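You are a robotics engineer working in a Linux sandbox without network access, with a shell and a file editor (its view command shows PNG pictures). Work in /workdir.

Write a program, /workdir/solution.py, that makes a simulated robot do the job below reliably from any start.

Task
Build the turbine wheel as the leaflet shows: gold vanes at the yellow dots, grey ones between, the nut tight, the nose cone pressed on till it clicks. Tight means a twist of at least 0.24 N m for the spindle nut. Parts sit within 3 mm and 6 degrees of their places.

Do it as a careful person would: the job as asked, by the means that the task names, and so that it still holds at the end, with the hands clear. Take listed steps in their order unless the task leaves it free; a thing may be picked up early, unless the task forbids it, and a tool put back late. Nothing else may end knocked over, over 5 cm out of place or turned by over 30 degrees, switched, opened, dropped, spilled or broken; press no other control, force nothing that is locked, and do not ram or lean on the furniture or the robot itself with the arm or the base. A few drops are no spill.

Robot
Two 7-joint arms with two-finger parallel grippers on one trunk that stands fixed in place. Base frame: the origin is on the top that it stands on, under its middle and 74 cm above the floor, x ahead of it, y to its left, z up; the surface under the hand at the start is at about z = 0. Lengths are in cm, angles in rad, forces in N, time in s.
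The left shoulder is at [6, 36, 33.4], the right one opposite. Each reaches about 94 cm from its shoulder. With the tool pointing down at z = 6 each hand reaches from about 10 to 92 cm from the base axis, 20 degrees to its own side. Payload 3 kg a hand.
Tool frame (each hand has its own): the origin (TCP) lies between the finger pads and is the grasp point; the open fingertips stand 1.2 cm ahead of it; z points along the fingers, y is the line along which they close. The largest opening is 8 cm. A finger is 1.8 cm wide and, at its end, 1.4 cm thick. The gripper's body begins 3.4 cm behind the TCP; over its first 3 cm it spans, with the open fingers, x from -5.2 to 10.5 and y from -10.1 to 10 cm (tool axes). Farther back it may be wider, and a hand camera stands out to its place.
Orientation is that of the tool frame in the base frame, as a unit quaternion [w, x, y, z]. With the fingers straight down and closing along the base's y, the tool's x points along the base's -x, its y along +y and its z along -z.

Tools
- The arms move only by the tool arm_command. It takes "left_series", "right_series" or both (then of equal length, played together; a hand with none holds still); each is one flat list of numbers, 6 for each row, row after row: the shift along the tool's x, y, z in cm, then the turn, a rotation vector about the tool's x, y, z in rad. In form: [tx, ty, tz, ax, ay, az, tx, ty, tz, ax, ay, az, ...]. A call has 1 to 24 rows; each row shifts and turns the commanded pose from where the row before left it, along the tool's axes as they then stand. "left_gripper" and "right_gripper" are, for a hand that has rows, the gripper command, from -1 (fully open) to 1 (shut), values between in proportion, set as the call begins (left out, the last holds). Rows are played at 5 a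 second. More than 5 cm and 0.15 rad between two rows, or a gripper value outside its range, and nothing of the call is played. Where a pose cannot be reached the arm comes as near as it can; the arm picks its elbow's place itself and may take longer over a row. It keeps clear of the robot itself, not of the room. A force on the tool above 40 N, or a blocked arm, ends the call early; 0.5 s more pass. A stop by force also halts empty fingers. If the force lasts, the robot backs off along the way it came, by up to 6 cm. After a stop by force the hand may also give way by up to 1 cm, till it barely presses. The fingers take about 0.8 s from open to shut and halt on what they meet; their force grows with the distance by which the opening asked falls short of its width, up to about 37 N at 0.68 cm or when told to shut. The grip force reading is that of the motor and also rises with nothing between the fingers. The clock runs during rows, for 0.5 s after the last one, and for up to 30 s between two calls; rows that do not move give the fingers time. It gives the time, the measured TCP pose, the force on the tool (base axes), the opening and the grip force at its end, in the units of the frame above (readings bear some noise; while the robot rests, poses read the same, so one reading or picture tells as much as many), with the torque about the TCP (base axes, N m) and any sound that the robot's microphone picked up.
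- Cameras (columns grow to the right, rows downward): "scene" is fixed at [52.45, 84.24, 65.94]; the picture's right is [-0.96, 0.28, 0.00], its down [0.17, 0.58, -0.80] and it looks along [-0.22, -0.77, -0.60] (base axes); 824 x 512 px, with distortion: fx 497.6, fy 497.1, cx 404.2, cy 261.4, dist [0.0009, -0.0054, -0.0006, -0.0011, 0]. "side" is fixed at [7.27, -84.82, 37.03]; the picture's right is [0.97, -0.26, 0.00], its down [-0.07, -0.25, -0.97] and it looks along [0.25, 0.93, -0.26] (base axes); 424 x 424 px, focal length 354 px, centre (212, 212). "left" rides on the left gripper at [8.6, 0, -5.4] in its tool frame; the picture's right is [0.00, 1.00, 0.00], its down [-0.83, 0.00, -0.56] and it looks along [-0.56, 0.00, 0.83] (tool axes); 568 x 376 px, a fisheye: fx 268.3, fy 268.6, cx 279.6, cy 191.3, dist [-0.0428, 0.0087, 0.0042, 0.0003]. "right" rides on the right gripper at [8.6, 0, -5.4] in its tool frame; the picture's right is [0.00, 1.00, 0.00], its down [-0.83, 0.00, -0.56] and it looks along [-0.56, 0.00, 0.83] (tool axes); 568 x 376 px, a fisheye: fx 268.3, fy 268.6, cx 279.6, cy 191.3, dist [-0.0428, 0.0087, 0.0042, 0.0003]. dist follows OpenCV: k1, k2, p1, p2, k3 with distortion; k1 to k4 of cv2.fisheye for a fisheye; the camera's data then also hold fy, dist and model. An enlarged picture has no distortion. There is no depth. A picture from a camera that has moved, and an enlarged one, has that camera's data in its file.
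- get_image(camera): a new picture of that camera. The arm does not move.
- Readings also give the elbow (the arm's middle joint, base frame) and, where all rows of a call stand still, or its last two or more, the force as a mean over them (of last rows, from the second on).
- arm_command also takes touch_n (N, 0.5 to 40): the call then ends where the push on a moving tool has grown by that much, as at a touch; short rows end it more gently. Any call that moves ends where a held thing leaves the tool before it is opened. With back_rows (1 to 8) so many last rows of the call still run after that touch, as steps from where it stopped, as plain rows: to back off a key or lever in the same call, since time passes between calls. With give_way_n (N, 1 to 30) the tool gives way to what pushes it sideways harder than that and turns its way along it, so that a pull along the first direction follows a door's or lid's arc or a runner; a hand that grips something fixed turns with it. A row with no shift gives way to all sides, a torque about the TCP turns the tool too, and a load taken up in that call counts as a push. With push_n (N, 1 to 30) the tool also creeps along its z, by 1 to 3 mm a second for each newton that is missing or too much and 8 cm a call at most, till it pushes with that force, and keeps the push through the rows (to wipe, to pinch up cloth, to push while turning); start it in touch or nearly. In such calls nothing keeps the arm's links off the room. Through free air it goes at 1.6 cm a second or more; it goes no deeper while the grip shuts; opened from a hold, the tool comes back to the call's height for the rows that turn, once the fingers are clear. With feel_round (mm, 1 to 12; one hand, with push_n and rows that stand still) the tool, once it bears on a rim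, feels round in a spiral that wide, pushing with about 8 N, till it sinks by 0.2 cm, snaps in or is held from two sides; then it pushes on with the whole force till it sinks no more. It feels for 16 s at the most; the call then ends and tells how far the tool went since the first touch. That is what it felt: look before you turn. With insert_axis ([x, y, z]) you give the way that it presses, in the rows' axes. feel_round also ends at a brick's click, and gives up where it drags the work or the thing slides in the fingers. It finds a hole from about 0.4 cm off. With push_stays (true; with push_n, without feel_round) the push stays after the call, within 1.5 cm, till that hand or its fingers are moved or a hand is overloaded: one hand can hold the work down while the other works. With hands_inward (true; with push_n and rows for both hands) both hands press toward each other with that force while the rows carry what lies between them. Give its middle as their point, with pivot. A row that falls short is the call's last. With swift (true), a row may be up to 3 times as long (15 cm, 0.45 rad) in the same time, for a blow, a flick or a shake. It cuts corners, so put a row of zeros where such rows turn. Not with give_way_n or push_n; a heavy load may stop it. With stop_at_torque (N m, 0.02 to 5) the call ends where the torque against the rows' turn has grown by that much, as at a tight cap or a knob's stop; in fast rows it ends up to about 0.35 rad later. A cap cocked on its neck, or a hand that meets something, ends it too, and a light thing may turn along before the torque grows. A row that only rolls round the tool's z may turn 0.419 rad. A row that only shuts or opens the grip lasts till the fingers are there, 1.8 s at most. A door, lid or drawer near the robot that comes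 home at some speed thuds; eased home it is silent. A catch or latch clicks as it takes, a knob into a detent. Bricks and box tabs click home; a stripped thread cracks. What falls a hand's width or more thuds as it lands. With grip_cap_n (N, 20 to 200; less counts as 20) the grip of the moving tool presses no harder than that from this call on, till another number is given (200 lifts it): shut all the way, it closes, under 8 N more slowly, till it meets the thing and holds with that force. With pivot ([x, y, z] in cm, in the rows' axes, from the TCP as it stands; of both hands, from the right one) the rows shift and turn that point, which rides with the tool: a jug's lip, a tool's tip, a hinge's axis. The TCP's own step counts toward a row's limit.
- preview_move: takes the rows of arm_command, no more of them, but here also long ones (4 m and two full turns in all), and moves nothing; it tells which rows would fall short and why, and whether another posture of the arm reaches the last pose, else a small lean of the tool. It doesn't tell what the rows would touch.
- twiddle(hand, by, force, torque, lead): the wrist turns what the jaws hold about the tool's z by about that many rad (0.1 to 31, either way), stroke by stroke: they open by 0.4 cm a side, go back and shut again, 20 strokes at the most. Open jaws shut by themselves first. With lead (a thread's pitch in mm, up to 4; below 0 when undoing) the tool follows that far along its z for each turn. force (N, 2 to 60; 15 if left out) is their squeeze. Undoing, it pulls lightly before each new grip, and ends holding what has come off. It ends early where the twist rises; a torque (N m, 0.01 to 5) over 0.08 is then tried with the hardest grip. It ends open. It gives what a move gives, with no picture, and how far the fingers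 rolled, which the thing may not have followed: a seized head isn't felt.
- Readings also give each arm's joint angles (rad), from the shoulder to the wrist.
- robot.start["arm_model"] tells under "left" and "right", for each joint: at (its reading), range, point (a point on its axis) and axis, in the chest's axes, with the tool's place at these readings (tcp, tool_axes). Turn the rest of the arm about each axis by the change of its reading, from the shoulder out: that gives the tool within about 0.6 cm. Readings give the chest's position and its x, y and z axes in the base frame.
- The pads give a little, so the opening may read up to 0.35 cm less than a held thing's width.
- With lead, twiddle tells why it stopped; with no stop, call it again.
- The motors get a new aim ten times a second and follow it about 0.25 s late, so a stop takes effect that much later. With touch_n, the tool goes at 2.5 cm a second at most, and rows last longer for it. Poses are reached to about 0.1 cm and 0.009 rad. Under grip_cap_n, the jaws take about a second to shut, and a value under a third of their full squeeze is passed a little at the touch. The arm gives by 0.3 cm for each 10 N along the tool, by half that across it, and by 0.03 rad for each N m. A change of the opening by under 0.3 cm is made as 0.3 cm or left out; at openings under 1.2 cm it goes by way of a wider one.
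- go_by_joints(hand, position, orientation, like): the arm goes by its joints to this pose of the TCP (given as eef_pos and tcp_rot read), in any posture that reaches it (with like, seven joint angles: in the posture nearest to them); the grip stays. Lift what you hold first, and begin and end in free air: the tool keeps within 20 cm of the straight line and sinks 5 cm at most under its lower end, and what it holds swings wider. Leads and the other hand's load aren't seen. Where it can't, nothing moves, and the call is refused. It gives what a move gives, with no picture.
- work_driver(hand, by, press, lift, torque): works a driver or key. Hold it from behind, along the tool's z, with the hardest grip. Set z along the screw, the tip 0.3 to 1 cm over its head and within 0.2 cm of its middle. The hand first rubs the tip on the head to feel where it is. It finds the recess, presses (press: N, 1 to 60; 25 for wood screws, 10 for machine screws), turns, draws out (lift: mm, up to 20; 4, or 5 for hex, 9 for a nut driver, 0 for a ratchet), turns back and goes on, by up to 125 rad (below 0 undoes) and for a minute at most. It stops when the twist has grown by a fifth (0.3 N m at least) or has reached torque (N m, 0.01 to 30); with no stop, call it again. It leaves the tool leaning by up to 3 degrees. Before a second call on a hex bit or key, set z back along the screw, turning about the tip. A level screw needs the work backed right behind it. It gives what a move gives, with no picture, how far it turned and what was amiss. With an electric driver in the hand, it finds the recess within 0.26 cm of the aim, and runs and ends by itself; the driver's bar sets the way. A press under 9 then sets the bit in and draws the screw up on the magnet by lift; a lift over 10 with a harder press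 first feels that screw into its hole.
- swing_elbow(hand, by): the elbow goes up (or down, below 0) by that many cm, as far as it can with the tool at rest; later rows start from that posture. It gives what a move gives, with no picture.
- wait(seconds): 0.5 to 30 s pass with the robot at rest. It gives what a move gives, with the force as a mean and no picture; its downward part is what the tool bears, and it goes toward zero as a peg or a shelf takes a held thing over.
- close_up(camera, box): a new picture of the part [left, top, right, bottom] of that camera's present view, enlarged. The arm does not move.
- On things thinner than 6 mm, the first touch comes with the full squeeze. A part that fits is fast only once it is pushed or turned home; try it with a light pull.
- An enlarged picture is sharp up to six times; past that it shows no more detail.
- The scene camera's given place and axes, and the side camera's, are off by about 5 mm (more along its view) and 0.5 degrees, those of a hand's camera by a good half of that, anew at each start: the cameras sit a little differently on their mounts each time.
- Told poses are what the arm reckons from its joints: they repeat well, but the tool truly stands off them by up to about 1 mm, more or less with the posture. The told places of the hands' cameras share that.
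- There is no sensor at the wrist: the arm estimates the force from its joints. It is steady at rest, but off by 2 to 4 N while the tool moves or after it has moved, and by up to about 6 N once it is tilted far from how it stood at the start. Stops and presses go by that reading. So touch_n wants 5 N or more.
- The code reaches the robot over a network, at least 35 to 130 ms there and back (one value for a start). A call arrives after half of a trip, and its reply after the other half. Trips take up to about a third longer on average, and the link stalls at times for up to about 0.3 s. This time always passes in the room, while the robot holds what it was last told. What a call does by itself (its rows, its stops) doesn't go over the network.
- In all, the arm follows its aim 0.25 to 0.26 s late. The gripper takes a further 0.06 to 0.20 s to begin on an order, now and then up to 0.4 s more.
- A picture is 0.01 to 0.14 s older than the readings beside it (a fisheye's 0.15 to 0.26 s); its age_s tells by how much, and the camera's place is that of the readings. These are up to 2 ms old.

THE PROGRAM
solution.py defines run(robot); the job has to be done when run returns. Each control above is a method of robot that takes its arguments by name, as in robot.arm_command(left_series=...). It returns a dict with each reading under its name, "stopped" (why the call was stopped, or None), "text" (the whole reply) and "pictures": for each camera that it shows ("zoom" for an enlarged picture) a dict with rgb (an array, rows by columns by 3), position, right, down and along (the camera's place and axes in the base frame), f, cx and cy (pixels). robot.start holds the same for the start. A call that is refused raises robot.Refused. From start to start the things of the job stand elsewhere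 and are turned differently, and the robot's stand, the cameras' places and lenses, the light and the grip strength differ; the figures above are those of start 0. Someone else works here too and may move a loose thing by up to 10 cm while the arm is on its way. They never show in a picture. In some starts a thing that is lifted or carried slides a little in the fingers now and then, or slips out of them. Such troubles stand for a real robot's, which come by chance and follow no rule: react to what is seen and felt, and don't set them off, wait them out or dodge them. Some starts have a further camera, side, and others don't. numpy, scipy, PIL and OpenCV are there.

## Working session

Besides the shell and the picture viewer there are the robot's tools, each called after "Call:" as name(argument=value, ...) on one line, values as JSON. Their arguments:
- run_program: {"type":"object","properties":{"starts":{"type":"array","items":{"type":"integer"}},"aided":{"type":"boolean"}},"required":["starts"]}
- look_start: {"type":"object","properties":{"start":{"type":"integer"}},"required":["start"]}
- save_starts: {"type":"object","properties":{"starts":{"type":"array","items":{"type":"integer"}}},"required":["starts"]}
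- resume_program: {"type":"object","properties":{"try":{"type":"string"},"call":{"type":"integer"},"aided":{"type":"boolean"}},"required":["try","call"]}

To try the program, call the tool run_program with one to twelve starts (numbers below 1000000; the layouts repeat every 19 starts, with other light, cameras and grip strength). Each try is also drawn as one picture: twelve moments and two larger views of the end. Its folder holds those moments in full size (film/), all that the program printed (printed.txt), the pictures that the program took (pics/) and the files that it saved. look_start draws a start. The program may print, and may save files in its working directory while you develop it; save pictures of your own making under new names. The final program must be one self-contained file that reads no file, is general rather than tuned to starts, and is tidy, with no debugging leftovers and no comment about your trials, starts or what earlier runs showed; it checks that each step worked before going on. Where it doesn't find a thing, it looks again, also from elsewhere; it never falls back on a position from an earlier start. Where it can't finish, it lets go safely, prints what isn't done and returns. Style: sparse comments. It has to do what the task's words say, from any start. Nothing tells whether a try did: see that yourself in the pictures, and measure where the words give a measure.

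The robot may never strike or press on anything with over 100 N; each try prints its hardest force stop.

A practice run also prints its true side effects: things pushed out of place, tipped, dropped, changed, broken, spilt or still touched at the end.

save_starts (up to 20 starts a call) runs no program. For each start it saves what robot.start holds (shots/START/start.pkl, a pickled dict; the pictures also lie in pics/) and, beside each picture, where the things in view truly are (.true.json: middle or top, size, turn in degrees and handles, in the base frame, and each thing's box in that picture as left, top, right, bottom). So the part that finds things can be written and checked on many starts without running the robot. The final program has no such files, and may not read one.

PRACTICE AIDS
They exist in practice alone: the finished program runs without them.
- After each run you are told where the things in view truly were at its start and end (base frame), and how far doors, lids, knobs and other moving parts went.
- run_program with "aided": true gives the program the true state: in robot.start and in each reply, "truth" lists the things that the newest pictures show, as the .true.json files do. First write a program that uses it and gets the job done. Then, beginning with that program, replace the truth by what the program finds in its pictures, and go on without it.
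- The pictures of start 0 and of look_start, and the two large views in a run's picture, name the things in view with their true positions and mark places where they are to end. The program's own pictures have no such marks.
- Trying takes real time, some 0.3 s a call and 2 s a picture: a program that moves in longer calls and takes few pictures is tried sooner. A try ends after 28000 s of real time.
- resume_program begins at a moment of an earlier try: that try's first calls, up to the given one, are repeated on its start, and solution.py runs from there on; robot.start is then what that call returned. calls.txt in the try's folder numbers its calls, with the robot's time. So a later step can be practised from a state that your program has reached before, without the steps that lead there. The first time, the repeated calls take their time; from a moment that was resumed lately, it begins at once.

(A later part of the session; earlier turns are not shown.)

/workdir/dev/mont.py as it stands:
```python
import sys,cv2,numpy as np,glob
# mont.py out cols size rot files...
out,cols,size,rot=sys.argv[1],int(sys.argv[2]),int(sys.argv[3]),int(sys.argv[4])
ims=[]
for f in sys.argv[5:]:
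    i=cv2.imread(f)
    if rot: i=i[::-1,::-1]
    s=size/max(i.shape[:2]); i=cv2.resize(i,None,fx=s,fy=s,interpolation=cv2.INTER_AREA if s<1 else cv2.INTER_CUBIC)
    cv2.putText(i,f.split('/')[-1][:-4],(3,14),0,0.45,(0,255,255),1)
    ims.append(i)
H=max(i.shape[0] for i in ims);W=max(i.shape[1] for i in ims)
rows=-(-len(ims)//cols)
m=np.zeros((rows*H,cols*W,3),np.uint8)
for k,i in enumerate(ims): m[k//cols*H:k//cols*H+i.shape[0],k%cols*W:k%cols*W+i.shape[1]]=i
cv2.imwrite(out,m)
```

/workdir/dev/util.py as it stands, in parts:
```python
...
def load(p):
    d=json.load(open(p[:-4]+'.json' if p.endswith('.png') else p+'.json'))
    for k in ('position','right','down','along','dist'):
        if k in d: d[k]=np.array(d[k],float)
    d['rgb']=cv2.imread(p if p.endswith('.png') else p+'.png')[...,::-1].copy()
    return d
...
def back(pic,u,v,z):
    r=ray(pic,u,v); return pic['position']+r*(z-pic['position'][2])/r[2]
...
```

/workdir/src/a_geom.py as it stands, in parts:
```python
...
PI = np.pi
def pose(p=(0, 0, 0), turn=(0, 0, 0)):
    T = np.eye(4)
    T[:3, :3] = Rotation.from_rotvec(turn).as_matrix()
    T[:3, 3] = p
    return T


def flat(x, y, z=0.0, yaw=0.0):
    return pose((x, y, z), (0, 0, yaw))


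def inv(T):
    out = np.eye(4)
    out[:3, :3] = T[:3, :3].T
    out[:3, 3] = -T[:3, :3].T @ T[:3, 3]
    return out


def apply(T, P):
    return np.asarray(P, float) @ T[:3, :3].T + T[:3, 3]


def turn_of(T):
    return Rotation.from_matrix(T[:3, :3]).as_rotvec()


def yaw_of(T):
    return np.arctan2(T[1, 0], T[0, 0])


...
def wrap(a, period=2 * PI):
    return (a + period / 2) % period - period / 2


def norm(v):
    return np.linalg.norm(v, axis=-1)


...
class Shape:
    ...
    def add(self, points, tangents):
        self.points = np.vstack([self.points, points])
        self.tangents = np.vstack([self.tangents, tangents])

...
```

View /workdir/dev/a.png

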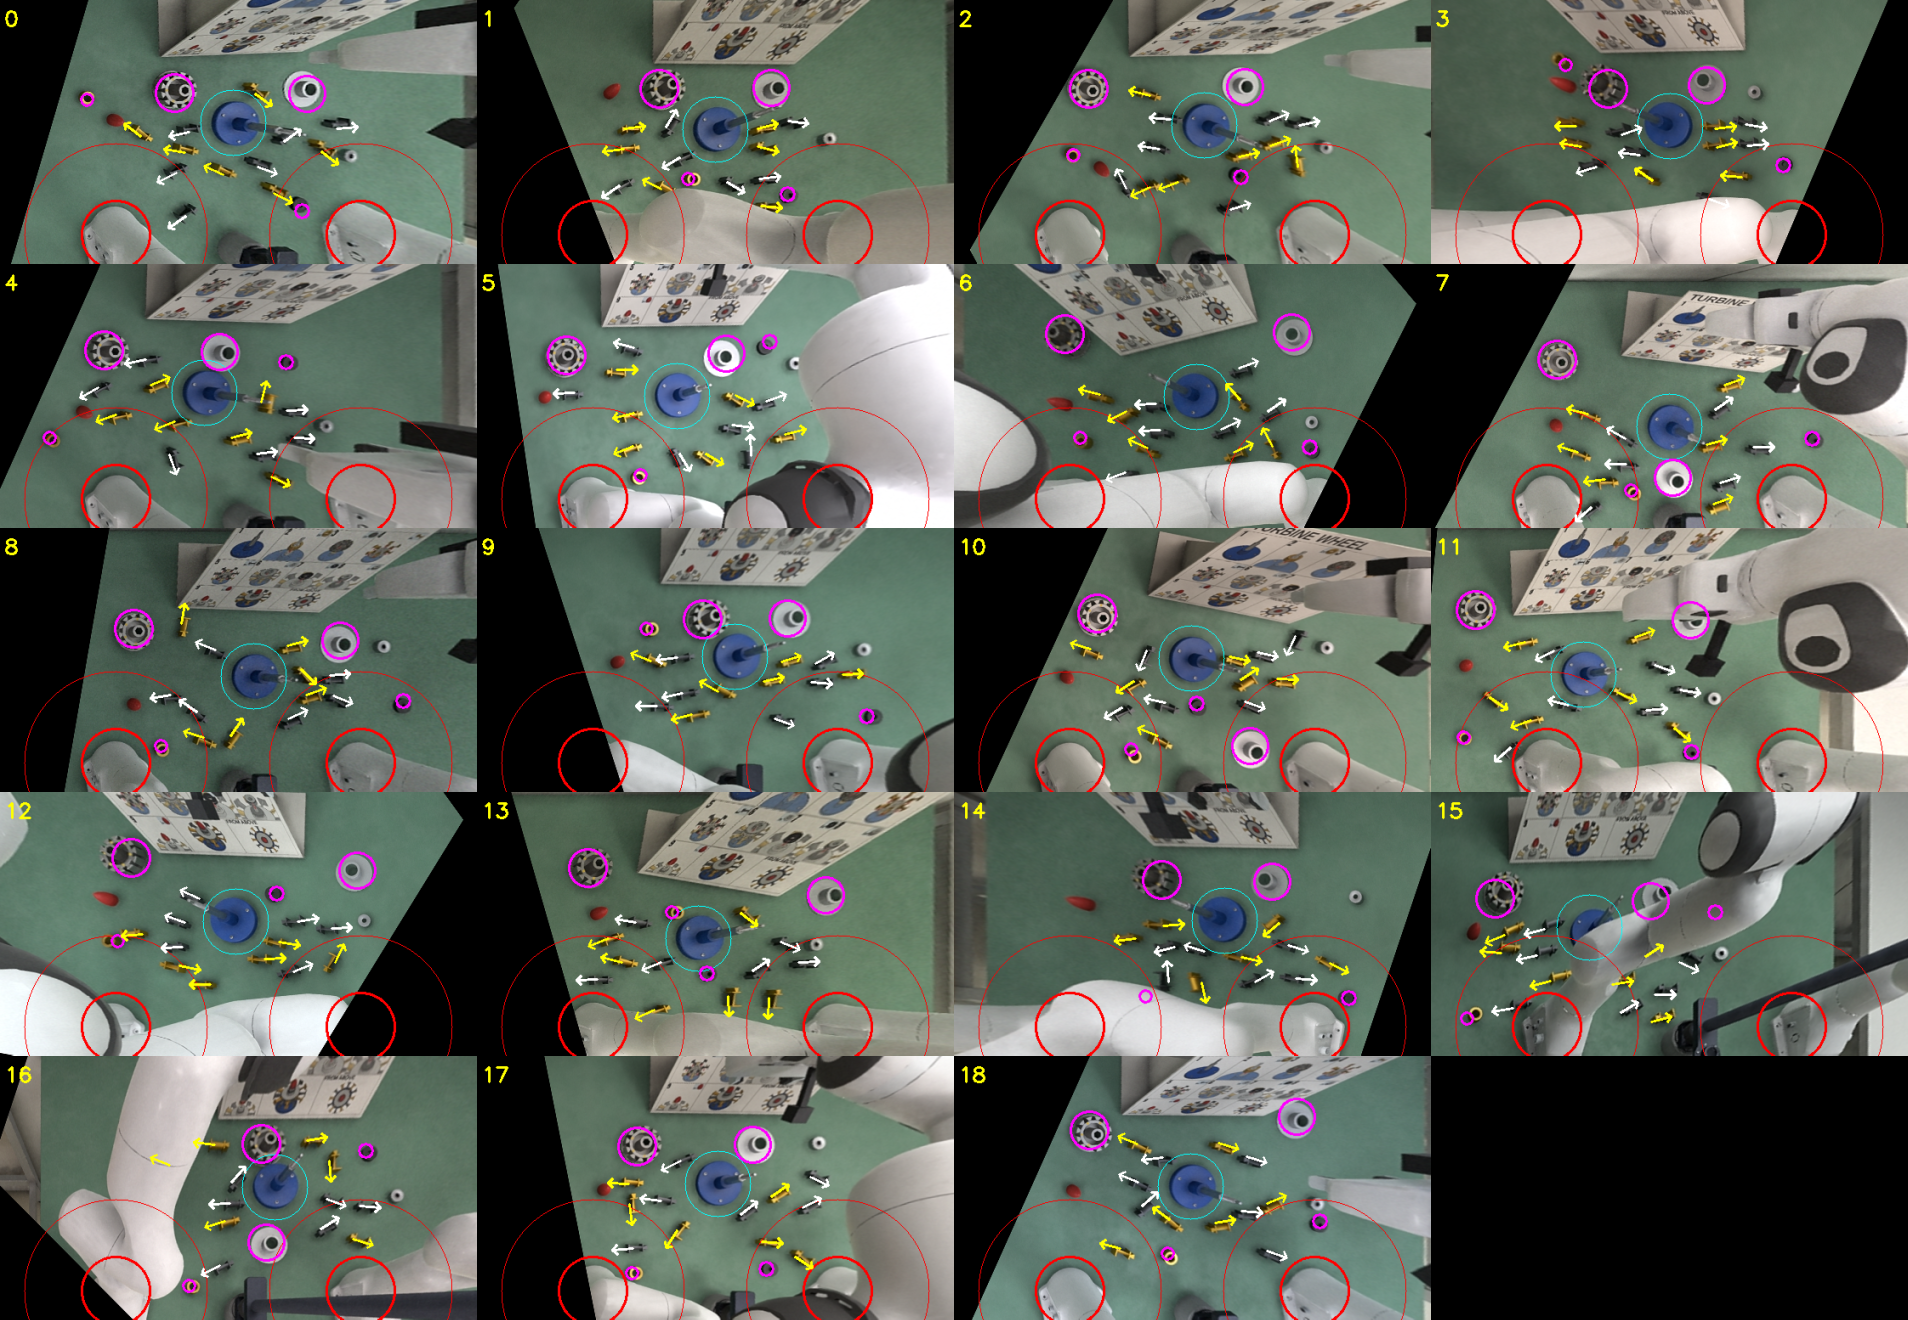

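```bash
cd /workdir; cat > src/c_arm.py <<'EOF'


def signed_angle(a, b, axis):
    return np.arctan2((np.cross(a, b) * axis).sum(-1), (a * b).sum(-1))


def spun(v, axis, a):
    """v turned by a about an axis that is square to it."""
    return v * np.cos(a)[..., None] + np.cross(axis, v) * np.sin(a)[..., None]


class Arm:
    """Closed-form kinematics of one arm, in the joint angles that the robot reports."""
    UPPER, FORE, CRANK, WRIST, TOOL = 31.6, 38.4, 8.25, 8.8, 20.7

    def __init__(self, name, start):
        model = start['arm_model'][name]
        self.name = name
        self.shoulder = np.add(model['point'][0], start['chest position'])
        self.side = np.sign(self.shoulder[1])
        self.limits = np.array(model['range'])
        self.sign = np.array([-self.side, 1, -self.side, 1, -self.side, 1, -self.side])

    def frames(self, q):
        """Tool pose, and the points and axes of the links, for any array of postures."""
        q = np.moveaxis(np.asarray(q, float) * self.sign, -1, 0)
        up = np.zeros(q.shape[1:] + (3,)) + [0, 0, 1]
        a2 = spun(np.array([0, 1.0, 0]), up, q[0])
        upper = spun(up, a2, q[1])
        a4 = spun(a2, upper, q[2])
        fore = spun(upper, a4, q[3])
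        a6 = spun(a4, fore, q[4])
        z = spun(fore, a6, q[5])
        out = np.cross(z, a6)
        elbow = self.shoulder + self.UPPER * upper + self.CRANK * np.cross(a4, upper)
        wrist = elbow - self.CRANK * np.cross(a4, fore) + self.FORE * fore
        y = spun(a6, z, q[6])
        T = np.zeros(q.shape[1:] + (4, 4))
        T[..., :3, :] = np.stack([np.cross(y, z), y, z, wrist + self.WRIST * out + self.TOOL * z], -1)
        T[..., 3, 3] = 1
        return T, dict(a2=a2, upper=upper, a4=a4, elbow=elbow, fore=fore, wrist=wrist, a6=a6, out=out)

    def tool(self, q):
        return self.frames(q)[0]

    def postures(self, T, q7):
        """All postures within the joint limits that reach T with one of the wrist rolls q7."""
        q7 = np.tile(q7, 4)
        bend, flip = np.repeat([[1, -1, 1, -1], [1, 1, -1, -1]], len(q7) // 4, 1)
        z, up = T[:3, 2], np.array([0, 0, 1.0])
        a6 = spun(T[:3, 1], z, -q7 * self.sign[6])
        out = np.cross(z, a6)
        w = T[:3, 3] - self.TOOL * z - self.WRIST * out - self.shoulder
        d = norm(w)
        la, lb = np.hypot(self.UPPER, self.CRANK), np.hypot(self.FORE, self.CRANK)
        ka, kb = np.arctan2(self.CRANK, self.UPPER), np.arctan2(self.CRANK, self.FORE)
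        with np.errstate(invalid='ignore', divide='ignore'):
            q4 = PI + ka + kb - np.arccos((la ** 2 + lb ** 2 - d ** 2) / (2 * la * lb))
            lean = np.arccos((lb ** 2 + d ** 2 - la ** 2) / (2 * lb * d)) + kb
            wo, wz = (w * out).sum(1), w @ z
            phi = np.arctan2(wz, wo) + bend * np.arccos(d * np.cos(lean) / np.hypot(wo, wz))
            fore = out * np.cos(phi)[:, None] + z * np.sin(phi)[:, None]
            a4 = np.cross(w, fore)
            a4 /= norm(a4)[:, None]
            upper = spun(fore, a4, -q4)
            a2 = np.cross(up, upper) * flip[:, None]
            a2 /= norm(a2)[:, None]
            q = np.c_[np.arctan2(-a2[:, 0], a2[:, 1]), signed_angle(up, upper, a2), signed_angle(a2, a4, upper), q4,
                      signed_angle(a4, a6, fore), wrap(signed_angle(fore, z, a6) - 1.3) + 1.3, q7 * self.sign[6]]
        q *= self.sign
        return q[self.slack(q) > 0]

    def slack(self, q):
        return np.minimum(q - self.limits[:, 0], self.limits[:, 1] - q).min(-1)
EOF
cat > dev/t1.py <<'EOF'
import pickle
exec(open('/workdir/src/a_geom.py').read()); exec(open('/workdir/src/c_arm.py').read())
np.set_printoptions(precision=3,suppress=True,linewidth=170)
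st=pickle.load(open('shots/0/start.pkl','rb'))
A={h:Arm(h,st) for h in ('left','right')}
D=pickle.load(open('/workdir/runs/006_start0/views.pkl','rb'))
for d in D[::4]:
    a=A[d['hand']]; T=a.tool(d['q']); p,R=d['pose']
    q=a.postures(T,np.array([d['q'][6]]))
    print(d['hand'],T[:3,3]-p,Rotation.from_matrix(R.T@T[:3,:3]).as_rotvec(),np.abs(q-d['q']).max(1))
print(A['left'].frames(st['left_joint angles'])[1]['elbow'],st['left_elbow'])
import time;t=time.time()
for i in range(100): q=a.postures(T,np.linspace(-3.6,2.05,120))
print(time.time()-t,len(q))
EOF
python3 dev/t1.py
```

```text
left [-0.015 -0.038 -0.015] [-0.     0.     0.001] [3.142 0.   ]
left [-0.004 -0.002 -0.017] [-0.002  0.     0.   ] [0.]
left [-0.068 -0.021 -0.059] [ 0.001 -0.001 -0.001] [3.142 2.05  0.    2.841]
left [ 0.034 -0.026 -0.014] [-0.001  0.002  0.001] [0.    1.456 3.142 2.668]
left [-0.023  0.    -0.061] [0.001 0.    0.   ] [0.    3.142]
left [-0.015  0.008 -0.026] [ 0.001 -0.     0.   ] [3.142 0.   ]
right [ 0.002 -0.049 -0.039] [ 0.001 -0.     0.001] [3.142 0.   ]
right [0.037 0.06  0.025] [-0.    -0.002  0.   ] [0.    3.142]
right [-0.028 -0.033 -0.031] [-0.001 -0.     0.   ] [0.]
right [-0.015 -0.03  -0.029] [ 0.    -0.002  0.001] [3.142 0.   ]
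[ 8.94  34.927 65.879] [9.01, 34.91, 65.9]
0.06364130973815918 104
```

```bash
cd /workdir; cat > dev/exp_base.py <<'EOF'
import pickle
np.set_printoptions(precision=3,suppress=True,linewidth=170)
DOWN=pose(turn=(0,PI,0))
def grip(x,y,z,yaw,pitch=0):
    "tool x points along yaw"
    return flat(x,y,z,yaw+PI)@DOWN@pose(turn=(0,pitch,0))
class Bot:
    def __init__(s,r): s.r=r; s.last=dict(r.start); s.arm={h:Arm(h,r.start) for h in ('left','right')}; s.data=[]
    def T(s,h):
        q=s.last[h+'_tcp_rot']; T=pose(s.last[h+'_eef_pos']); T[:3,:3]=Rotation.from_quat([*q[1:],q[0]]).as_matrix(); return T
    def q(s,h): return np.array(s.last[h+'_joint angles'])
    def call(s,n,**kw):
        o=getattr(s.r,n)(**kw); s.last.update(o); return o
    def rep(s,tag,h,o):
        extra={k:v for k,v in o.items() if not k.startswith(('left_','right_','chest','left j','right j')) and k not in('text','pictures','truth')}
        print(tag,np.array(o[h+'_eef_pos']),'F',o[h+'_force'],'M',o[h+'_ft_torque'],'op',o[h+'_opening'],o[h+'_finger_force'],extra)
    def go(s,h,T,like=None):
        a=s.arm[h]
        if like is None:
            Q=a.postures(T,np.arange(-3.6,2.05,0.02)); like=Q[(np.abs(Q[:,2])+0.3*np.abs(Q[:,4])+0.1*np.abs(Q[:,0])+10*np.maximum(0.2-a.slack(Q),0)).argmin()]
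        x,y,z,w=Rotation.from_matrix(T[:3,:3]).as_quat(); t0=s.last['time']
        o=s.call('go_by_joints',hand=h,position=T[:3,3].tolist(),orientation=[w,x,y,z],like=like.tolist())
        print('go',round(o['time']-t0,1),'s dq',s.q(h)-like,'err',s.T(h)[:3,3]-T[:3,3],turn_of(inv(T)@s.T(h)),o['stopped'])
        return o
    def line(s,h,T,step=4.5,tag='',hold=0,**kw):
        T0=s.T(h); d=T[:3,3]-T0[:3,3]; rv=turn_of(inv(T0)@T); n=int(max(1,np.ceil(norm(d)/step),np.ceil(norm(rv)/0.14)))
        rows=[];R=T0
        for i in range(n): rows+=[*(R[:3,:3].T@d/n),*(rv/n)]; R=R@pose(turn=rv/n)
        o=s.call('arm_command',**{h+'_series':[float(x) for x in rows]+[0]*6*hold},**kw)
        if tag: s.rep(tag,h,o)
        return o
    def jaws(s,h,w,tag='',**kw):
        o=s.call('arm_command',**{h+'_series':[0]*6,h+'_gripper':1-w/4},**kw)
        if tag: s.rep(tag,h,o)
    def snap(s,h,name,box):
        s.call('wait',seconds=0.5)
        z=s.r.close_up(camera=h,box=box)['pictures']['zoom']; T=s.T(h)
        s.data.append(dict(name=name,hand=h,pic=z,pose=(T[:3,3],T[:3,:3]),opening=s.last[h+'_opening'],truth=s.last.get('truth')))
        pickle.dump(s.data,open('views.pkl','wb'))
EOF
cat src/a_geom.py src/c_arm.py dev/exp_base.py > solution.py; cat >> solution.py <<'EOF'
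def run(robot):
    b=Bot(robot); h='left'; S=(37.5,0.02)
    b.go('right',grip(35,-55,35,PI))
    HAND=[190,215,370,376]
    b.go(h,grip(45.67,44.4,9,PI)); b.jaws(h,6)
    b.line(h,grip(45.67,44.4,1.45,PI),2,'down'); b.jaws(h,0,'shut')
    b.line(h,grip(45.67,44.4,18,PI),tag='up'); b.snap(h,'sleeve',HAND)
    b.go(h,grip(*S,16,PI)); b.snap(h,'sleeve',HAND)
    b.line(h,grip(*S,10.5,PI),1,'lower',touch_n=8); b.snap(h,'sleeve',HAND)
    b.jaws(h,6,'open'); b.line(h,grip(*S,18,PI),tag='up'); b.snap(h,'sleeve_on',[190,100,370,280])
    b.go(h,grip(47.73,18.66,18,PI+0.008))
    b.line(h,grip(47.73,18.66,4.2,PI+0.008),2,'down'); b.jaws(h,0,'shut')
    b.line(h,grip(47.73,18.66,20,PI),tag='up'); b.snap(h,'disc',[100,100,460,376])
    b.go(h,grip(*S,19,PI)); b.line(h,grip(*S,14.5,PI),1,'lower',touch_n=8); b.snap(h,'disc',[100,100,460,376])
    b.line(h,grip(*S,9.5,PI),0.5,'lower',touch_n=8); b.snap(h,'disc',[100,100,460,376])
    b.jaws(h,6,'open'); b.line(h,grip(*S,18,PI),tag='up'); b.snap(h,'disc_on',[160,80,400,320])
    V=flat(34.95,28.56,0,0.95); p=apply(V,[0.5,0,0])
    b.go(h,grip(p[0],p[1],18,0.95)); b.jaws(h,3)
    b.line(h,grip(p[0],p[1],1.45,0.95),2,'down');b.snap(h,'vane',HAND); b.jaws(h,0,'shut'); b.snap(h,'vane',HAND)
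    b.line(h,grip(p[0],p[1],12,0.95),tag='up'); b.snap(h,'vane',HAND)
    b.go(h,grip(S[0],S[1]+7.33,11,PI/2)); b.snap(h,'vane',[130,130,430,376])
    b.line(h,grip(S[0],S[1]+7.33,9.9,PI/2),1,'lower',touch_n=8); b.snap(h,'vane',[130,130,430,376])
    b.line(h,grip(S[0],S[1]+7.33,7.0,PI/2),0.3,'lower',touch_n=8); b.snap(h,'vane',[130,130,430,376])
    b.jaws(h,1.8,'open'); b.snap(h,'vane',[130,130,430,376]); b.line(h,grip(S[0],S[1]+7.33,14,PI/2),tag='up'); b.snap(h,'vane_on',[130,100,430,376])
    b.go(h,grip(30,0,25,0,0.0)); b.snap(h,'mast',[100,0,468,376])
    b.go(h,grip(35,10,25,0,-0.7)); b.snap(h,'mast',[100,0,468,376])
EOF
```

```text
(no output)
```

Call:
run_program(starts=[0], aided=true)

```text
start 0: the program ran to its end; ended at 78 s after 67 calls; force stops 1, the hardest at 40 N; side effects: none; picture: runs/007_start0/film.png
truly, at the start (base frame, cm): brass sleeve middle [45.7, 44.4, 0.8], turned -49.0 degrees; turbine disc middle [47.7, 18.6, 2.1], turned 90.0 degrees; gold turbine vane middle [23.7, 4.4, 1.1], turned 67.0 degrees; grey turbine vane middle [24.1, 18.2, 1.1], turned 117.0 degrees; gold turbine vane middle [30.2, 15.6, 1.1], turned 81.0 degrees; grey turbine vane middle [36.1, 14.3, 1.1], turned 101.0 degrees; gold turbine vane middle [35.0, 28.6, 1.1], turned 54.0 degrees; grey turbine vane middle [11.5, 15.5, 1.1], turned 126.0 degrees; gold turbine vane middle [18.1, -10.5, 1.1], turned -117.0 degrees; grey turbine vane middle [25.9, -5.8, 1.1], turned -109.0 degrees; gold turbine vane middle [47.4, -5.1, 1.1], turned -127.0 degrees; grey turbine vane middle [33.4, -13.5, 1.1], turned -56.0 degrees; gold turbine vane middle [30.4, -24.6, 1.1], turned -128.0 degrees; grey turbine vane middle [37.2, -29.1,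 1.1], turned -86.0 degrees; cover plate middle [47.4, -20.4, 1.0], turned -8.0 degrees; thick washer middle [13.0, -18.9, 0.5], turned -145.0 degrees
truly, at the end (base frame, cm): brass sleeve middle [37.5, 0.0, 4.8], turned -49.0 degrees; turbine disc middle [37.5, 0.0, 7.7], turned 89.0 degrees; gold turbine vane middle [23.7, 4.4, 1.1], turned 67.0 degrees; grey turbine vane middle [24.1, 18.2, 1.1], turned 117.0 degrees; gold turbine vane middle [29.9, 16.0, 1.1], turned 79.0 degrees; grey turbine vane middle [36.1, 14.3, 1.1], turned 101.0 degrees; gold turbine vane middle [34.1, 12.7, 1.1], turned -58.0 degrees; grey turbine vane middle [11.5, 15.5, 1.1], turned 126.0 degrees; gold turbine vane middle [18.1, -10.5, 1.1], turned -117.0 degrees; grey turbine vane middle [25.9, -5.8, 1.1], turned -109.0 degrees; gold turbine vane middle [47.4, -5.1, 1.1], turned -127.0 degrees; grey turbine vane middle [33.4, -13.5, 1.1], turned -56.0 degrees; gold turbine vane middle [30.4, -24.6, 1.1], turned -128.0 degrees; grey turbine vane middle [37.2, -29.1, 1.1], turned -86.0 degrees; cover plate middle [47.4, -20.4, 1.0], turned -8.0 degrees; thick washer middle [13.0, -18.9, 0.5], turned -145.0 degrees
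 the force on the tool passed its limit at 40 N (the readings are from after the stop); the commanded pose is now the measured one', 'time': 38.5, 'stops so far': '1, the hardest at 40 N', 'stopped in row 10 (left hand)': 'the force on the tool passed its limit at 40 N (the readings are from after the stop); the commanded pose is now the measured one'}
open [37.42  0.01 10.08] F [2.3, -1.0, -0.2] M [0.26, 0.09, 0.17] op 5.98 0.0 {'stopped': None, 'time': 40.9, 'stops so far': '1, the hardest at 40 N'}
up [37.47  0.07 17.99] F [0.7, -1.0, -2.0] M [0.35, 0.1, 0.11] op 5.98 0.1 {'stopped': None, 'time': 41.9, 'stops so far': '1, the hardest at 40 N'}
go 4.7 s dq [ 0.035 -0.004 -0.048  0.002 -0.035  0.     0.017] err [-0.021  0.043  0.05 ] [-0.004 -0.002  0.003] None
down [35.27 29.03  1.38] F [1.3, -0.5, 2.2] M [0.33, 0.18, 0.07] op 2.96 0.1 {'stopped': None, 'time': 51.1, 'stops so far': '1, the hardest at 40 N'}
shut [35.25 29.02  1.63] F [-0.5, 0.3, 6.9] M [0.23, 0.14, 0.17] op 0.82 37.0 {'stopped': None, 'time': 53.3, 'stops so far': '1, the hardest at 40 N'}
up [35.18 28.95 11.78] F [1.5, -0.6, -0.9] M [0.33, 0.14, 0.05] op 0.78 37.1 {'stopped': None, 'time': 55.8, 'stops so far': '1, the hardest at 40 N'}
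go 2.1 s dq [ 0.102  0.004 -0.095  0.     0.032 -0.004 -0.026] err [ 0.01 -0.1  -0.05] [-0.    -0.003  0.003] None
lower [37.44  7.35  9.9 ] F [-0.3, -0.4, -0.5] M [0.34, 0.08, 0.16] op 0.78 36.8 {'stopped': None, 'time': 61.2, 'stops so far': '1, the hardest at 40 N'}
lower [37.52  7.34  9.18] F [1.7, -0.6, -0.5] M [0.26, 0.28, 0.2] op 0.78 37.1 {'stopped': "stopped in row 5 (left hand): the force on the tool changed by as much as was asked; the commanded pose now lies on the row's line, as far along as the tool got", 'time': 63.9, 'stops so far': '1, the hardest at 40 N', 'stopped in row 5 (left hand)': "the force on the tool changed by as much as was asked; the commanded pose now lies on the row's line, as far along as the tool got"}
open [37.51  7.37  9.19] F [0.1, 1.2, 0.7] M [0.1, 0.15, 0.02] op 1.8 0.4 {'stopped': None, 'time': 66.1, 'stops so far': '1, the hardest at 40 N'}
up [37.5   7.36 14.01] F [0.8, -1.3, 0.2] M [0.37, 0.26, 0.1] op 1.8 0.0 {'stopped': None, 'time': 68.2, 'stops so far': '1, the hardest at 40 N'}
go 2.7 s dq [-0.03   0.     0.032 -0.002  0.003  0.002 -0.002] err [ 0.   -0.02  0.06] [ 0.002  0.004 -0.   ] None
go 3.7 s dq [ 0.234  0.002 -0.234  0.003 -0.002 -0.002 -0.002] err [-0.03  0.04  0.04] [-0.001  0.002  0.003] None
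```

```bash
cd /workdir; head -22 runs/007_start0/printed.txt | cut -c1-260; python3 dev/mont.py dev/a.png 5 380 0 $(ls runs/007_start0/pics/*zoom.png)
```

```text
go 2.7 s dq [ 0.008  0.004 -0.003 -0.002 -0.003  0.002  0.009] err [0.09 0.06 0.01] [-0.002  0.004  0.004] None
go 1.9 s dq [ 0.021 -0.    -0.02  -0.     0.01  -0.    -0.008] err [0.02 0.01 0.06] [-0.  0. -0.] None
down [45.68 44.35  1.46] F [0.1, -1.8, 1.3] M [0.52, -0.12, 0.06] op 5.98 0.0 {'stopped': None, 'time': 6.9}
shut [45.69 44.35  1.47] F [0.4, -1.8, 1.9] M [0.49, -0.05, 0.0] op 3.74 36.9 {'stopped': None, 'time': 8.1}
up [45.66 44.42 17.93] F [0.9, -0.2, -1.5] M [0.21, -0.02, 0.14] op 3.74 36.3 {'stopped': None, 'time': 9.5}
go 2.5 s dq [-0.081  0.001  0.081  0.001 -0.012 -0.     0.011] err [-0.04 -0.05  0.  ] [-0.  0. -0.] None
lower [37.5   0.   10.51] F [1.4, -0.2, -1.0] M [0.12, 0.09, 0.04] op 3.74 37.1 {'stopped': None, 'time': 17.0}
open [37.5   0.01 10.53] F [0.9, -0.2, 0.2] M [0.16, 0.0, 0.01] op 6.02 0.0 {'stopped': None, 'time': 19.5}
up [37.53  0.09 18.04] F [1.0, 0.1, -0.1] M [0.16, 0.04, -0.06] op 6.02 0.1 {'stopped': None, 'time': 20.5}
go 2.4 s dq [ 0.183  0.001 -0.182  0.    -0.006 -0.005  0.001] err [ 0.03 -0.03 -0.03] [ 0.002 -0.002  0.004] None
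down [47.67 18.69  4.18] F [0.7, -0.2, 0.7] M [0.21, -0.01, 0.23] op 6.02 0.1 {'stopped': None, 'time': 26.1}
shut [47.66 18.68  4.19] F [0.6, 1.1, -0.3] M [-0.07, -0.17, 0.28] op 3.37 36.9 {'stopped': None, 'time': 27.3}
up [47.77 18.58 19.93] F [1.6, -1.0, -5.6] M [0.37, 0.16, 0.14] op 3.37 36.9 {'stopped': None, 'time': 28.8}
go 2.4 s dq [ 0.235 -0.001 -0.234 -0.001 -0.003 -0.002  0.004] err [ 0.03  0.01 -0.02] [-0.004 -0.006 -0.002] None
lower [37.46  0.05 14.45] F [1.4, -0.3, -4.4] M [0.19, 0.2, 0.17] op 3.37 36.8 {'stopped': None, 'time': 34.7}
lower [37.41  0.02 10.1 ] F [0.5, -0.1, -5.4] M [0.32, 0.02, 0.07] op 3.37 36.9 {'stopped': 'stopped in row 10 (left hand): the force on the tool passed its limit at 40 N (the readings are from after the stop); the commanded pose is now the measured one', 'tim
open [37.42  0.01 10.08] F [2.3, -1.0, -0.2] M [0.26, 0.09, 0.17] op 5.98 0.0 {'stopped': None, 'time': 40.9, 'stops so far': '1, the hardest at 40 N'}
up [37.47  0.07 17.99] F [0.7, -1.0, -2.0] M [0.35, 0.1, 0.11] op 5.98 0.1 {'stopped': None, 'time': 41.9, 'stops so far': '1, the hardest at 40 N'}
go 4.7 s dq [ 0.035 -0.004 -0.048  0.002 -0.035  0.     0.017] err [-0.021  0.043  0.05 ] [-0.004 -0.002  0.003] None
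down [35.27 29.03  1.38] F [1.3, -0.5, 2.2] M [0.33, 0.18, 0.07] op 2.96 0.1 {'stopped': None, 'time': 51.1, 'stops so far': '1, the hardest at 40 N'}
shut [35.25 29.02  1.63] F [-0.5, 0.3, 6.9] M [0.23, 0.14, 0.17] op 0.82 37.0 {'stopped': None, 'time': 53.3, 'stops so far': '1, the hardest at 40 N'}
up [35.18 28.95 11.78] F [1.5, -0.6, -0.9] M [0.33, 0.14, 0.05] op 0.78 37.1 {'stopped': None, 'time': 55.8, 'stops so far': '1, the hardest at 40 N'}
```

View /workdir/dev/a.png

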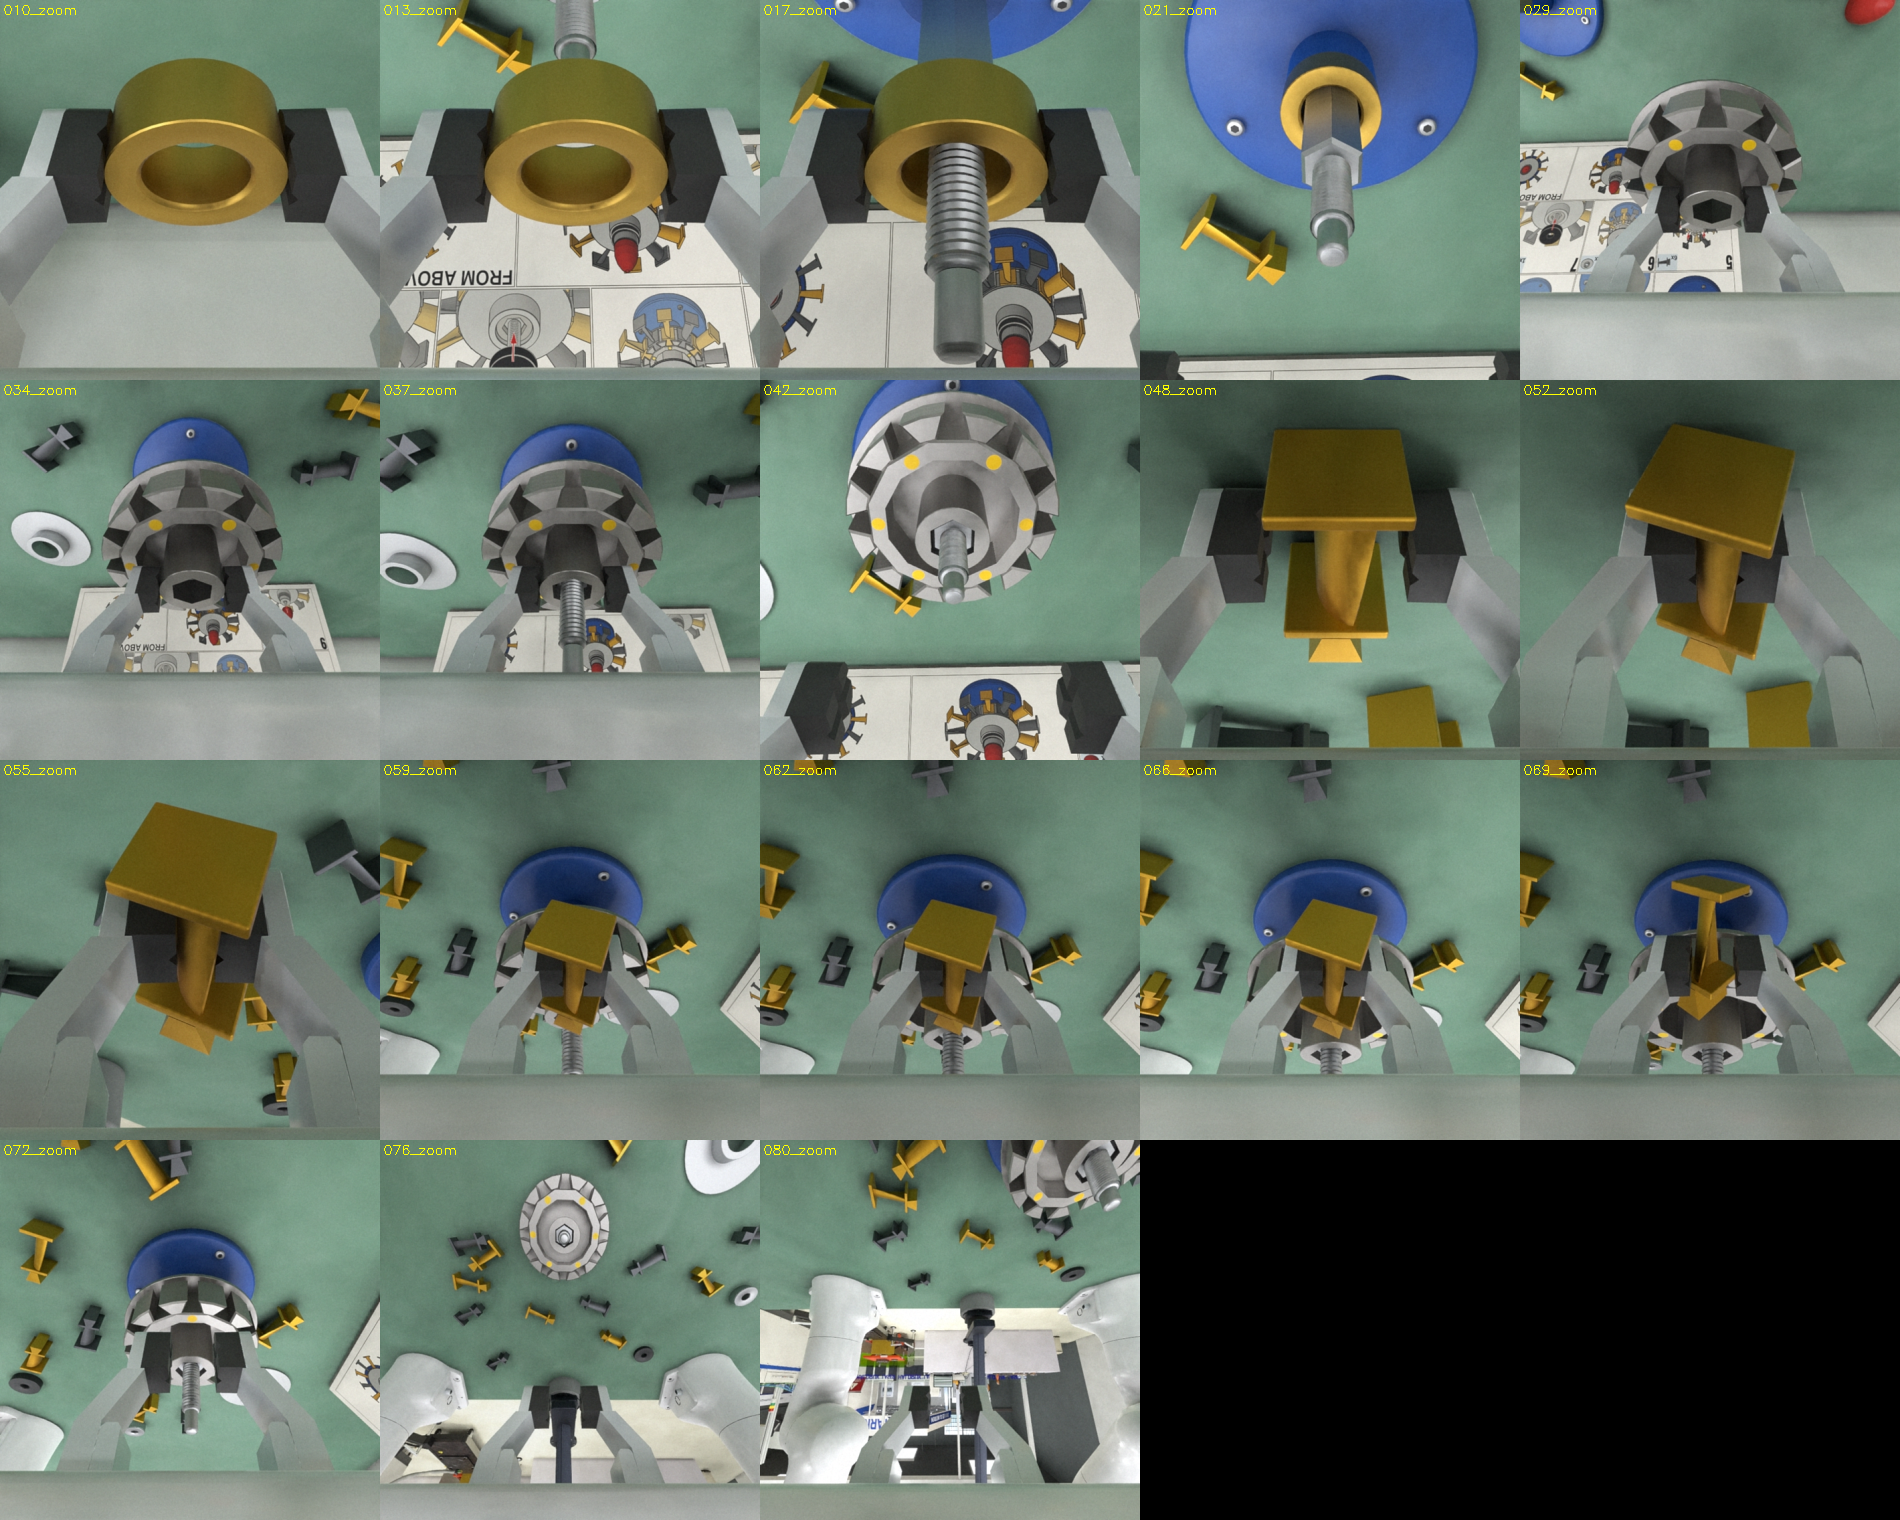

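```bash
cd /workdir; sed -n 30,38p runs/007_start0/calls.txt | tr '\n' ';'; python3 -c "
import sys; sys.path.insert(0,'dev')
from util import *
R='runs/004_start0/pics/'
p=load(R+'096_zoom')
f=lambda u,v,z: back(p,567-(u-1520)*568/380,567-(v-760)*568/380,z)
print(f(1790,1042,1.3),f(1673,1042,1.3),f(1790,930,1.3),f(1742,1042,1.3))
"
cat src/a_geom.py src/c_arm.py dev/exp_base.py > solution.py; cat >> solution.py <<'EOF'
def run(robot):
    b=Bot(robot); h='left'; S=(37.5,0.02)
    HAND=[190,215,370,376]
    for V,a in ((flat(34.95,28.56,0,0.95),PI/2),(flat(24.1,18.2,0,np.radians(117)),PI/2+PI/6)):
        p=apply(V,[2.6,0,0]); y=yaw_of(V)
        b.go(h,grip(p[0],p[1],18,y)); b.jaws(h,4)
        b.line(h,grip(p[0],p[1],1.4,y),2,'down'); b.jaws(h,0,'shut')
        b.line(h,grip(p[0],p[1],12,y),tag='up'); b.snap(h,'vane',HAND)
        x,y=S[0]+9.48*np.cos(a),S[1]+9.48*np.sin(a)
        b.go(h,grip(x,y,16,a)); b.snap(h,'vane',[130,100,430,376])
        b.line(h,grip(x,y,10,a),1,'lower',touch_n=8); b.snap(h,'vane',[130,130,430,376])
        b.line(h,grip(x,y,7.2,a),0.3,'lower',touch_n=6); b.snap(h,'vane',HAND)
        b.jaws(h,3.3,'open'); b.snap(h,'vane',HAND); b.line(h,grip(x,y,14,a),tag='up'); b.snap(h,'vane_on',[130,100,430,376])
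    print([t for t in b.last['truth'] if t['centre'][2]>4])
    b.go(h,grip(30,55,30,PI)); h='right'
    b.go(h,grip(33,-35,9,PI-0.4)); b.snap(h,'nut',[100,0,460,300])
    b.go(h,grip(36,-32,8,0,0.5)); b.snap(h,'nut',[200,130,360,290])
EOF
```

```text
30 39.6 s wait;31 39.7 s close_up;32 40.9 s arm_command;33 41.9 s arm_command;34 42.9 s wait;35 43.0 s close_up;36 47.6 s go_by_joints;37 48.8 s arm_command;38 51.1 s arm_command;[ 27.4827421  -33.30022366   1.3       ] [ 27.47884589 -31.44343497   1.3       ] [ 29.26008394 -33.29651684   1.3       ] [ 27.48114377 -32.53852117   1.3       ]
```

Call:
resume_program(try="runs/007_start0", call=35, aided=true)

```text
start 0: the program crashed; ended at 72 s after 22 calls; force stops 1, the hardest at 40 N; side effects: none; picture: runs/008_start0/film.png
truly, at the start (base frame, cm): brass sleeve middle [45.7, 44.4, 0.8], turned -49.0 degrees; turbine disc middle [47.7, 18.6, 2.1], turned 90.0 degrees; gold turbine vane middle [23.7, 4.4, 1.1], turned 67.0 degrees; grey turbine vane middle [24.1, 18.2, 1.1], turned 117.0 degrees; gold turbine vane middle [30.2, 15.6, 1.1], turned 81.0 degrees; grey turbine vane middle [36.1, 14.3, 1.1], turned 101.0 degrees; gold turbine vane middle [35.0, 28.6, 1.1], turned 54.0 degrees; grey turbine vane middle [11.5, 15.5, 1.1], turned 126.0 degrees; gold turbine vane middle [18.1, -10.5, 1.1], turned -117.0 degrees; grey turbine vane middle [25.9, -5.8, 1.1], turned -109.0 degrees; gold turbine vane middle [47.4, -5.1, 1.1], turned -127.0 degrees; grey turbine vane middle [33.4, -13.5, 1.1], turned -56.0 degrees; gold turbine vane middle [30.4, -24.6, 1.1], turned -128.0 degrees; grey turbine vane middle [37.2, -29.1, 1.1], turned -86.0 degrees; cover plate middle [47.4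, -20.4, 1.0], turned -8.0 degrees; thick washer middle [13.0, -18.9, 0.5], turned -145.0 degrees
truly, at the end (base frame, cm): brass sleeve middle [37.5, 0.0, 4.8], turned -49.0 degrees; turbine disc middle [37.5, 0.0, 7.7], turned 90.0 degrees; gold turbine vane middle [23.7, 4.4, 1.1], turned 67.0 degrees; grey turbine vane middle [24.1, 18.2, 1.1], turned 117.0 degrees; gold turbine vane middle [30.2, 15.6, 1.1], turned 81.0 degrees; grey turbine vane middle [36.1, 14.3, 1.1], turned 101.0 degrees; gold turbine vane middle [37.5, 6.8, 6.8], turned 90.0 degrees; grey turbine vane middle [11.5, 15.5, 1.1], turned 126.0 degrees; gold turbine vane middle [18.1, -10.5, 1.1], turned -117.0 degrees; grey turbine vane middle [25.9, -5.8, 1.1], turned -109.0 degrees; gold turbine vane middle [47.4, -5.1, 1.1], turned -127.0 degrees; grey turbine vane middle [33.4, -13.5, 1.1], turned -56.0 degrees; gold turbine vane middle [30.4, -24.6, 1.1], turned -128.0 degrees; grey turbine vane middle [37.2, -29.1, 1.1], turned -86.0 degrees; cover plate middle [47.4, -20.4, 1.0], turned -8.0 degrees; thick washer middle [13.0, -18.9, 0.5], turned -145.0 degrees
go 4.7 s dq [ 0.024 -0.    -0.033  0.    -0.018 -0.001  0.013] err [0.038 0.005 0.07 ] [-0.004 -0.002 -0.001] None
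down [36.41 30.71  1.4 ] F [0.6, -0.7, 3.0] M [0.2, 0.05, -0.03] op 3.98 0.0 {'stopped': None, 'time': 51.2, 'stops so far': '1, the hardest at 40 N'}
shut [36.4  30.71  1.41] F [0.7, -0.7, 3.3] M [0.2, 0.05, -0.03] op 2.55 37.0 {'stopped': None, 'time': 52.2, 'stops so far': '1, the hardest at 40 N'}
up [36.61 30.7  11.91] F [0.6, 0.4, 0.1] M [0.14, 0.27, 0.13] op 2.55 36.6 {'stopped': None, 'time': 54.1, 'stops so far': '1, the hardest at 40 N'}
go 2.4 s dq [-0.056  0.001  0.058 -0.003  0.007  0.001 -0.012] err [ 0.08 -0.06  0.02] [0.    0.    0.007] None
lower [37.38  9.57 10.  ] F [1.7, -0.3, 0.4] M [0.25, 0.38, 0.15] op 2.55 37.3 {'stopped': None, 'time': 62.5, 'stops so far': '1, the hardest at 40 N'}
lower [37.43  9.47  7.29] F [0.5, -2.1, 2.1] M [0.42, 0.14, 0.26] op 2.55 36.7 {'stopped': None, 'time': 66.3, 'stops so far': '1, the hardest at 40 N'}
open [37.47  9.47  7.18] F [0.1, 0.2, 1.5] M [0.18, 0.04, 0.21] op 3.26 0.1 {'stopped': None, 'time': 68.4, 'stops so far': '1, the hardest at 40 N'}
up [37.49  9.5  13.97] F [0.3, 0.7, -1.3] M [0.02, 0.06, 0.07] op 3.26 0.2 {'stopped': None, 'time': 70.5, 'stops so far': '1, the hardest at 40 N'}
Traceback (most recent call last):
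  File "solution.py", line 262, in run
    b.go(h,grip(p[0],p[1],18,y)); b.jaws(h,4)
    ~~~~^^^^^^^^^^^^^^^^^^^^^^^^
  File "solution.py", line 237, in go
    Q=a.postures(T,np.arange(-3.6,2.05,0.02)); like=Q[(np.abs(Q[:,2])+0.3*np.abs(Q[:,4])+0.1*np.abs(Q[:,0])+10*np.maximum(0.2-a.slack(Q),0)).argmin()]
                                                      ~~~~~~~~~~~~~~~~~~~~~~~~~~~~~~~~~~~~~~~~~~~~~~~~~~~~~~~~~~~~~~~~~~~~~~~~~~~~~~~~~~~~~~~~~~~~~^^
ValueError: attempt to get argmin of an empty sequence
```

```bash
cd /workdir; tail -3 runs/008_start0/calls.txt; sed -i 's/    def line(s,h,T,step=4.5,tag=.., *hold=0,\*\*kw):/    def line(s,h,T,step=4.5,tag="",hold=0,**kw):/' dev/exp_base.py
python3 - <<'EOF'
s=open('/workdir/dev/exp_base.py').read()
s=s.replace("s.data=[]","s.data=[]; s.cmd={}")
s=s.replace("        print('go',","        s.cmd[h]=T\n        print('go',")
s=s.replace("T0=s.T(h); d=","T0=s.cmd.get(h,s.T(h)); d=")
s=s.replace("+[0]*6*hold},**kw)\n        if tag: s.rep(tag,h,o)","+[0]*6*hold},**kw)\n        s.cmd[h]=s.T(h) if o['stopped'] or 'push_n' in kw else T\n        if tag: print('   err',s.T(h)[:3,3]-T[:3,3],turn_of(inv(T)@s.T(h))); s.rep(tag,h,o)")
s=s.replace("k not in('text','pictures','truth')","k not in('text','pictures','truth','stops so far') and not k.startswith('stopped in')")
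open('/workdir/dev/exp_base.py','w').write(s)
EOF
cat src/a_geom.py src/c_arm.py dev/exp_base.py > solution.py; cat >> solution.py <<'EOF'
def run(robot):
    b=Bot(robot); h='left'; S=(37.5,0.02)
    HAND=[190,215,370,376]
    print([t for t in b.last['truth'] if t['centre'][2]>4])
    b.go(h,grip(30,55,30,PI)); h='right'
    b.go(h,grip(33,-39,9,PI/2+PI+0.6,0.3)); b.snap(h,'nut',[160,0,400,240])
    b.go(h,grip(36,-33,8,0.3,-0.2)); b.snap(h,'nut',[160,60,400,300])
    b.go(h,grip(47.4,-20.35,18,PI)); b.jaws(h,7)
    b.line(h,grip(47.4,-20.35,1.8,PI),2,'down'); b.jaws(h,0,'shut')
    b.line(h,grip(47.4,-20.35,18,PI),tag='up'); b.snap(h,'cover',[100,100,460,376])
    b.go(h,grip(*S,18,PI)); b.line(h,grip(*S,12,PI),1,'lower',touch_n=8); b.snap(h,'cover',[100,100,460,376])
    b.line(h,grip(*S,10.35,PI),0.3,'lower',touch_n=8); b.snap(h,'cover',[100,100,460,376])
    b.jaws(h,7,'open'); b.line(h,grip(*S,18,PI),tag='up'); b.snap(h,'cover_on',[160,80,400,320])
    b.go(h,grip(35,-55,35,PI)); h='left'
    b.go(h,grip(35,20,25,PI));b.go(h,grip(13,-18.9,18,0)); b.jaws(h,6)
    b.line(h,grip(13,-18.9,7,0),2,'down'); b.snap(h,'washer',[220,130,340,250])
    b.line(h,grip(13,-18.9,1.35,0),2,'down'); b.jaws(h,0,'shut')
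    b.line(h,grip(13,-18.9,18,0),tag='up'); b.snap(h,'washer',HAND)
    b.go(h,grip(*S,18,PI/2)); b.snap(h,'washer',[160,100,400,376])
    b.line(h,grip(*S,11.2,PI/2),0.5,'lower',touch_n=6); b.snap(h,'washer',HAND)
    b.jaws(h,6,'open'); b.line(h,grip(*S,18,PI/2),tag='up'); b.snap(h,'washer_on',[200,110,360,270])
    print([t for t in b.last['truth'] if t['centre'][2]>4])
EOF
```

```text
55 70.5 s arm_command
56 71.6 s wait
57 71.7 s close_up
```

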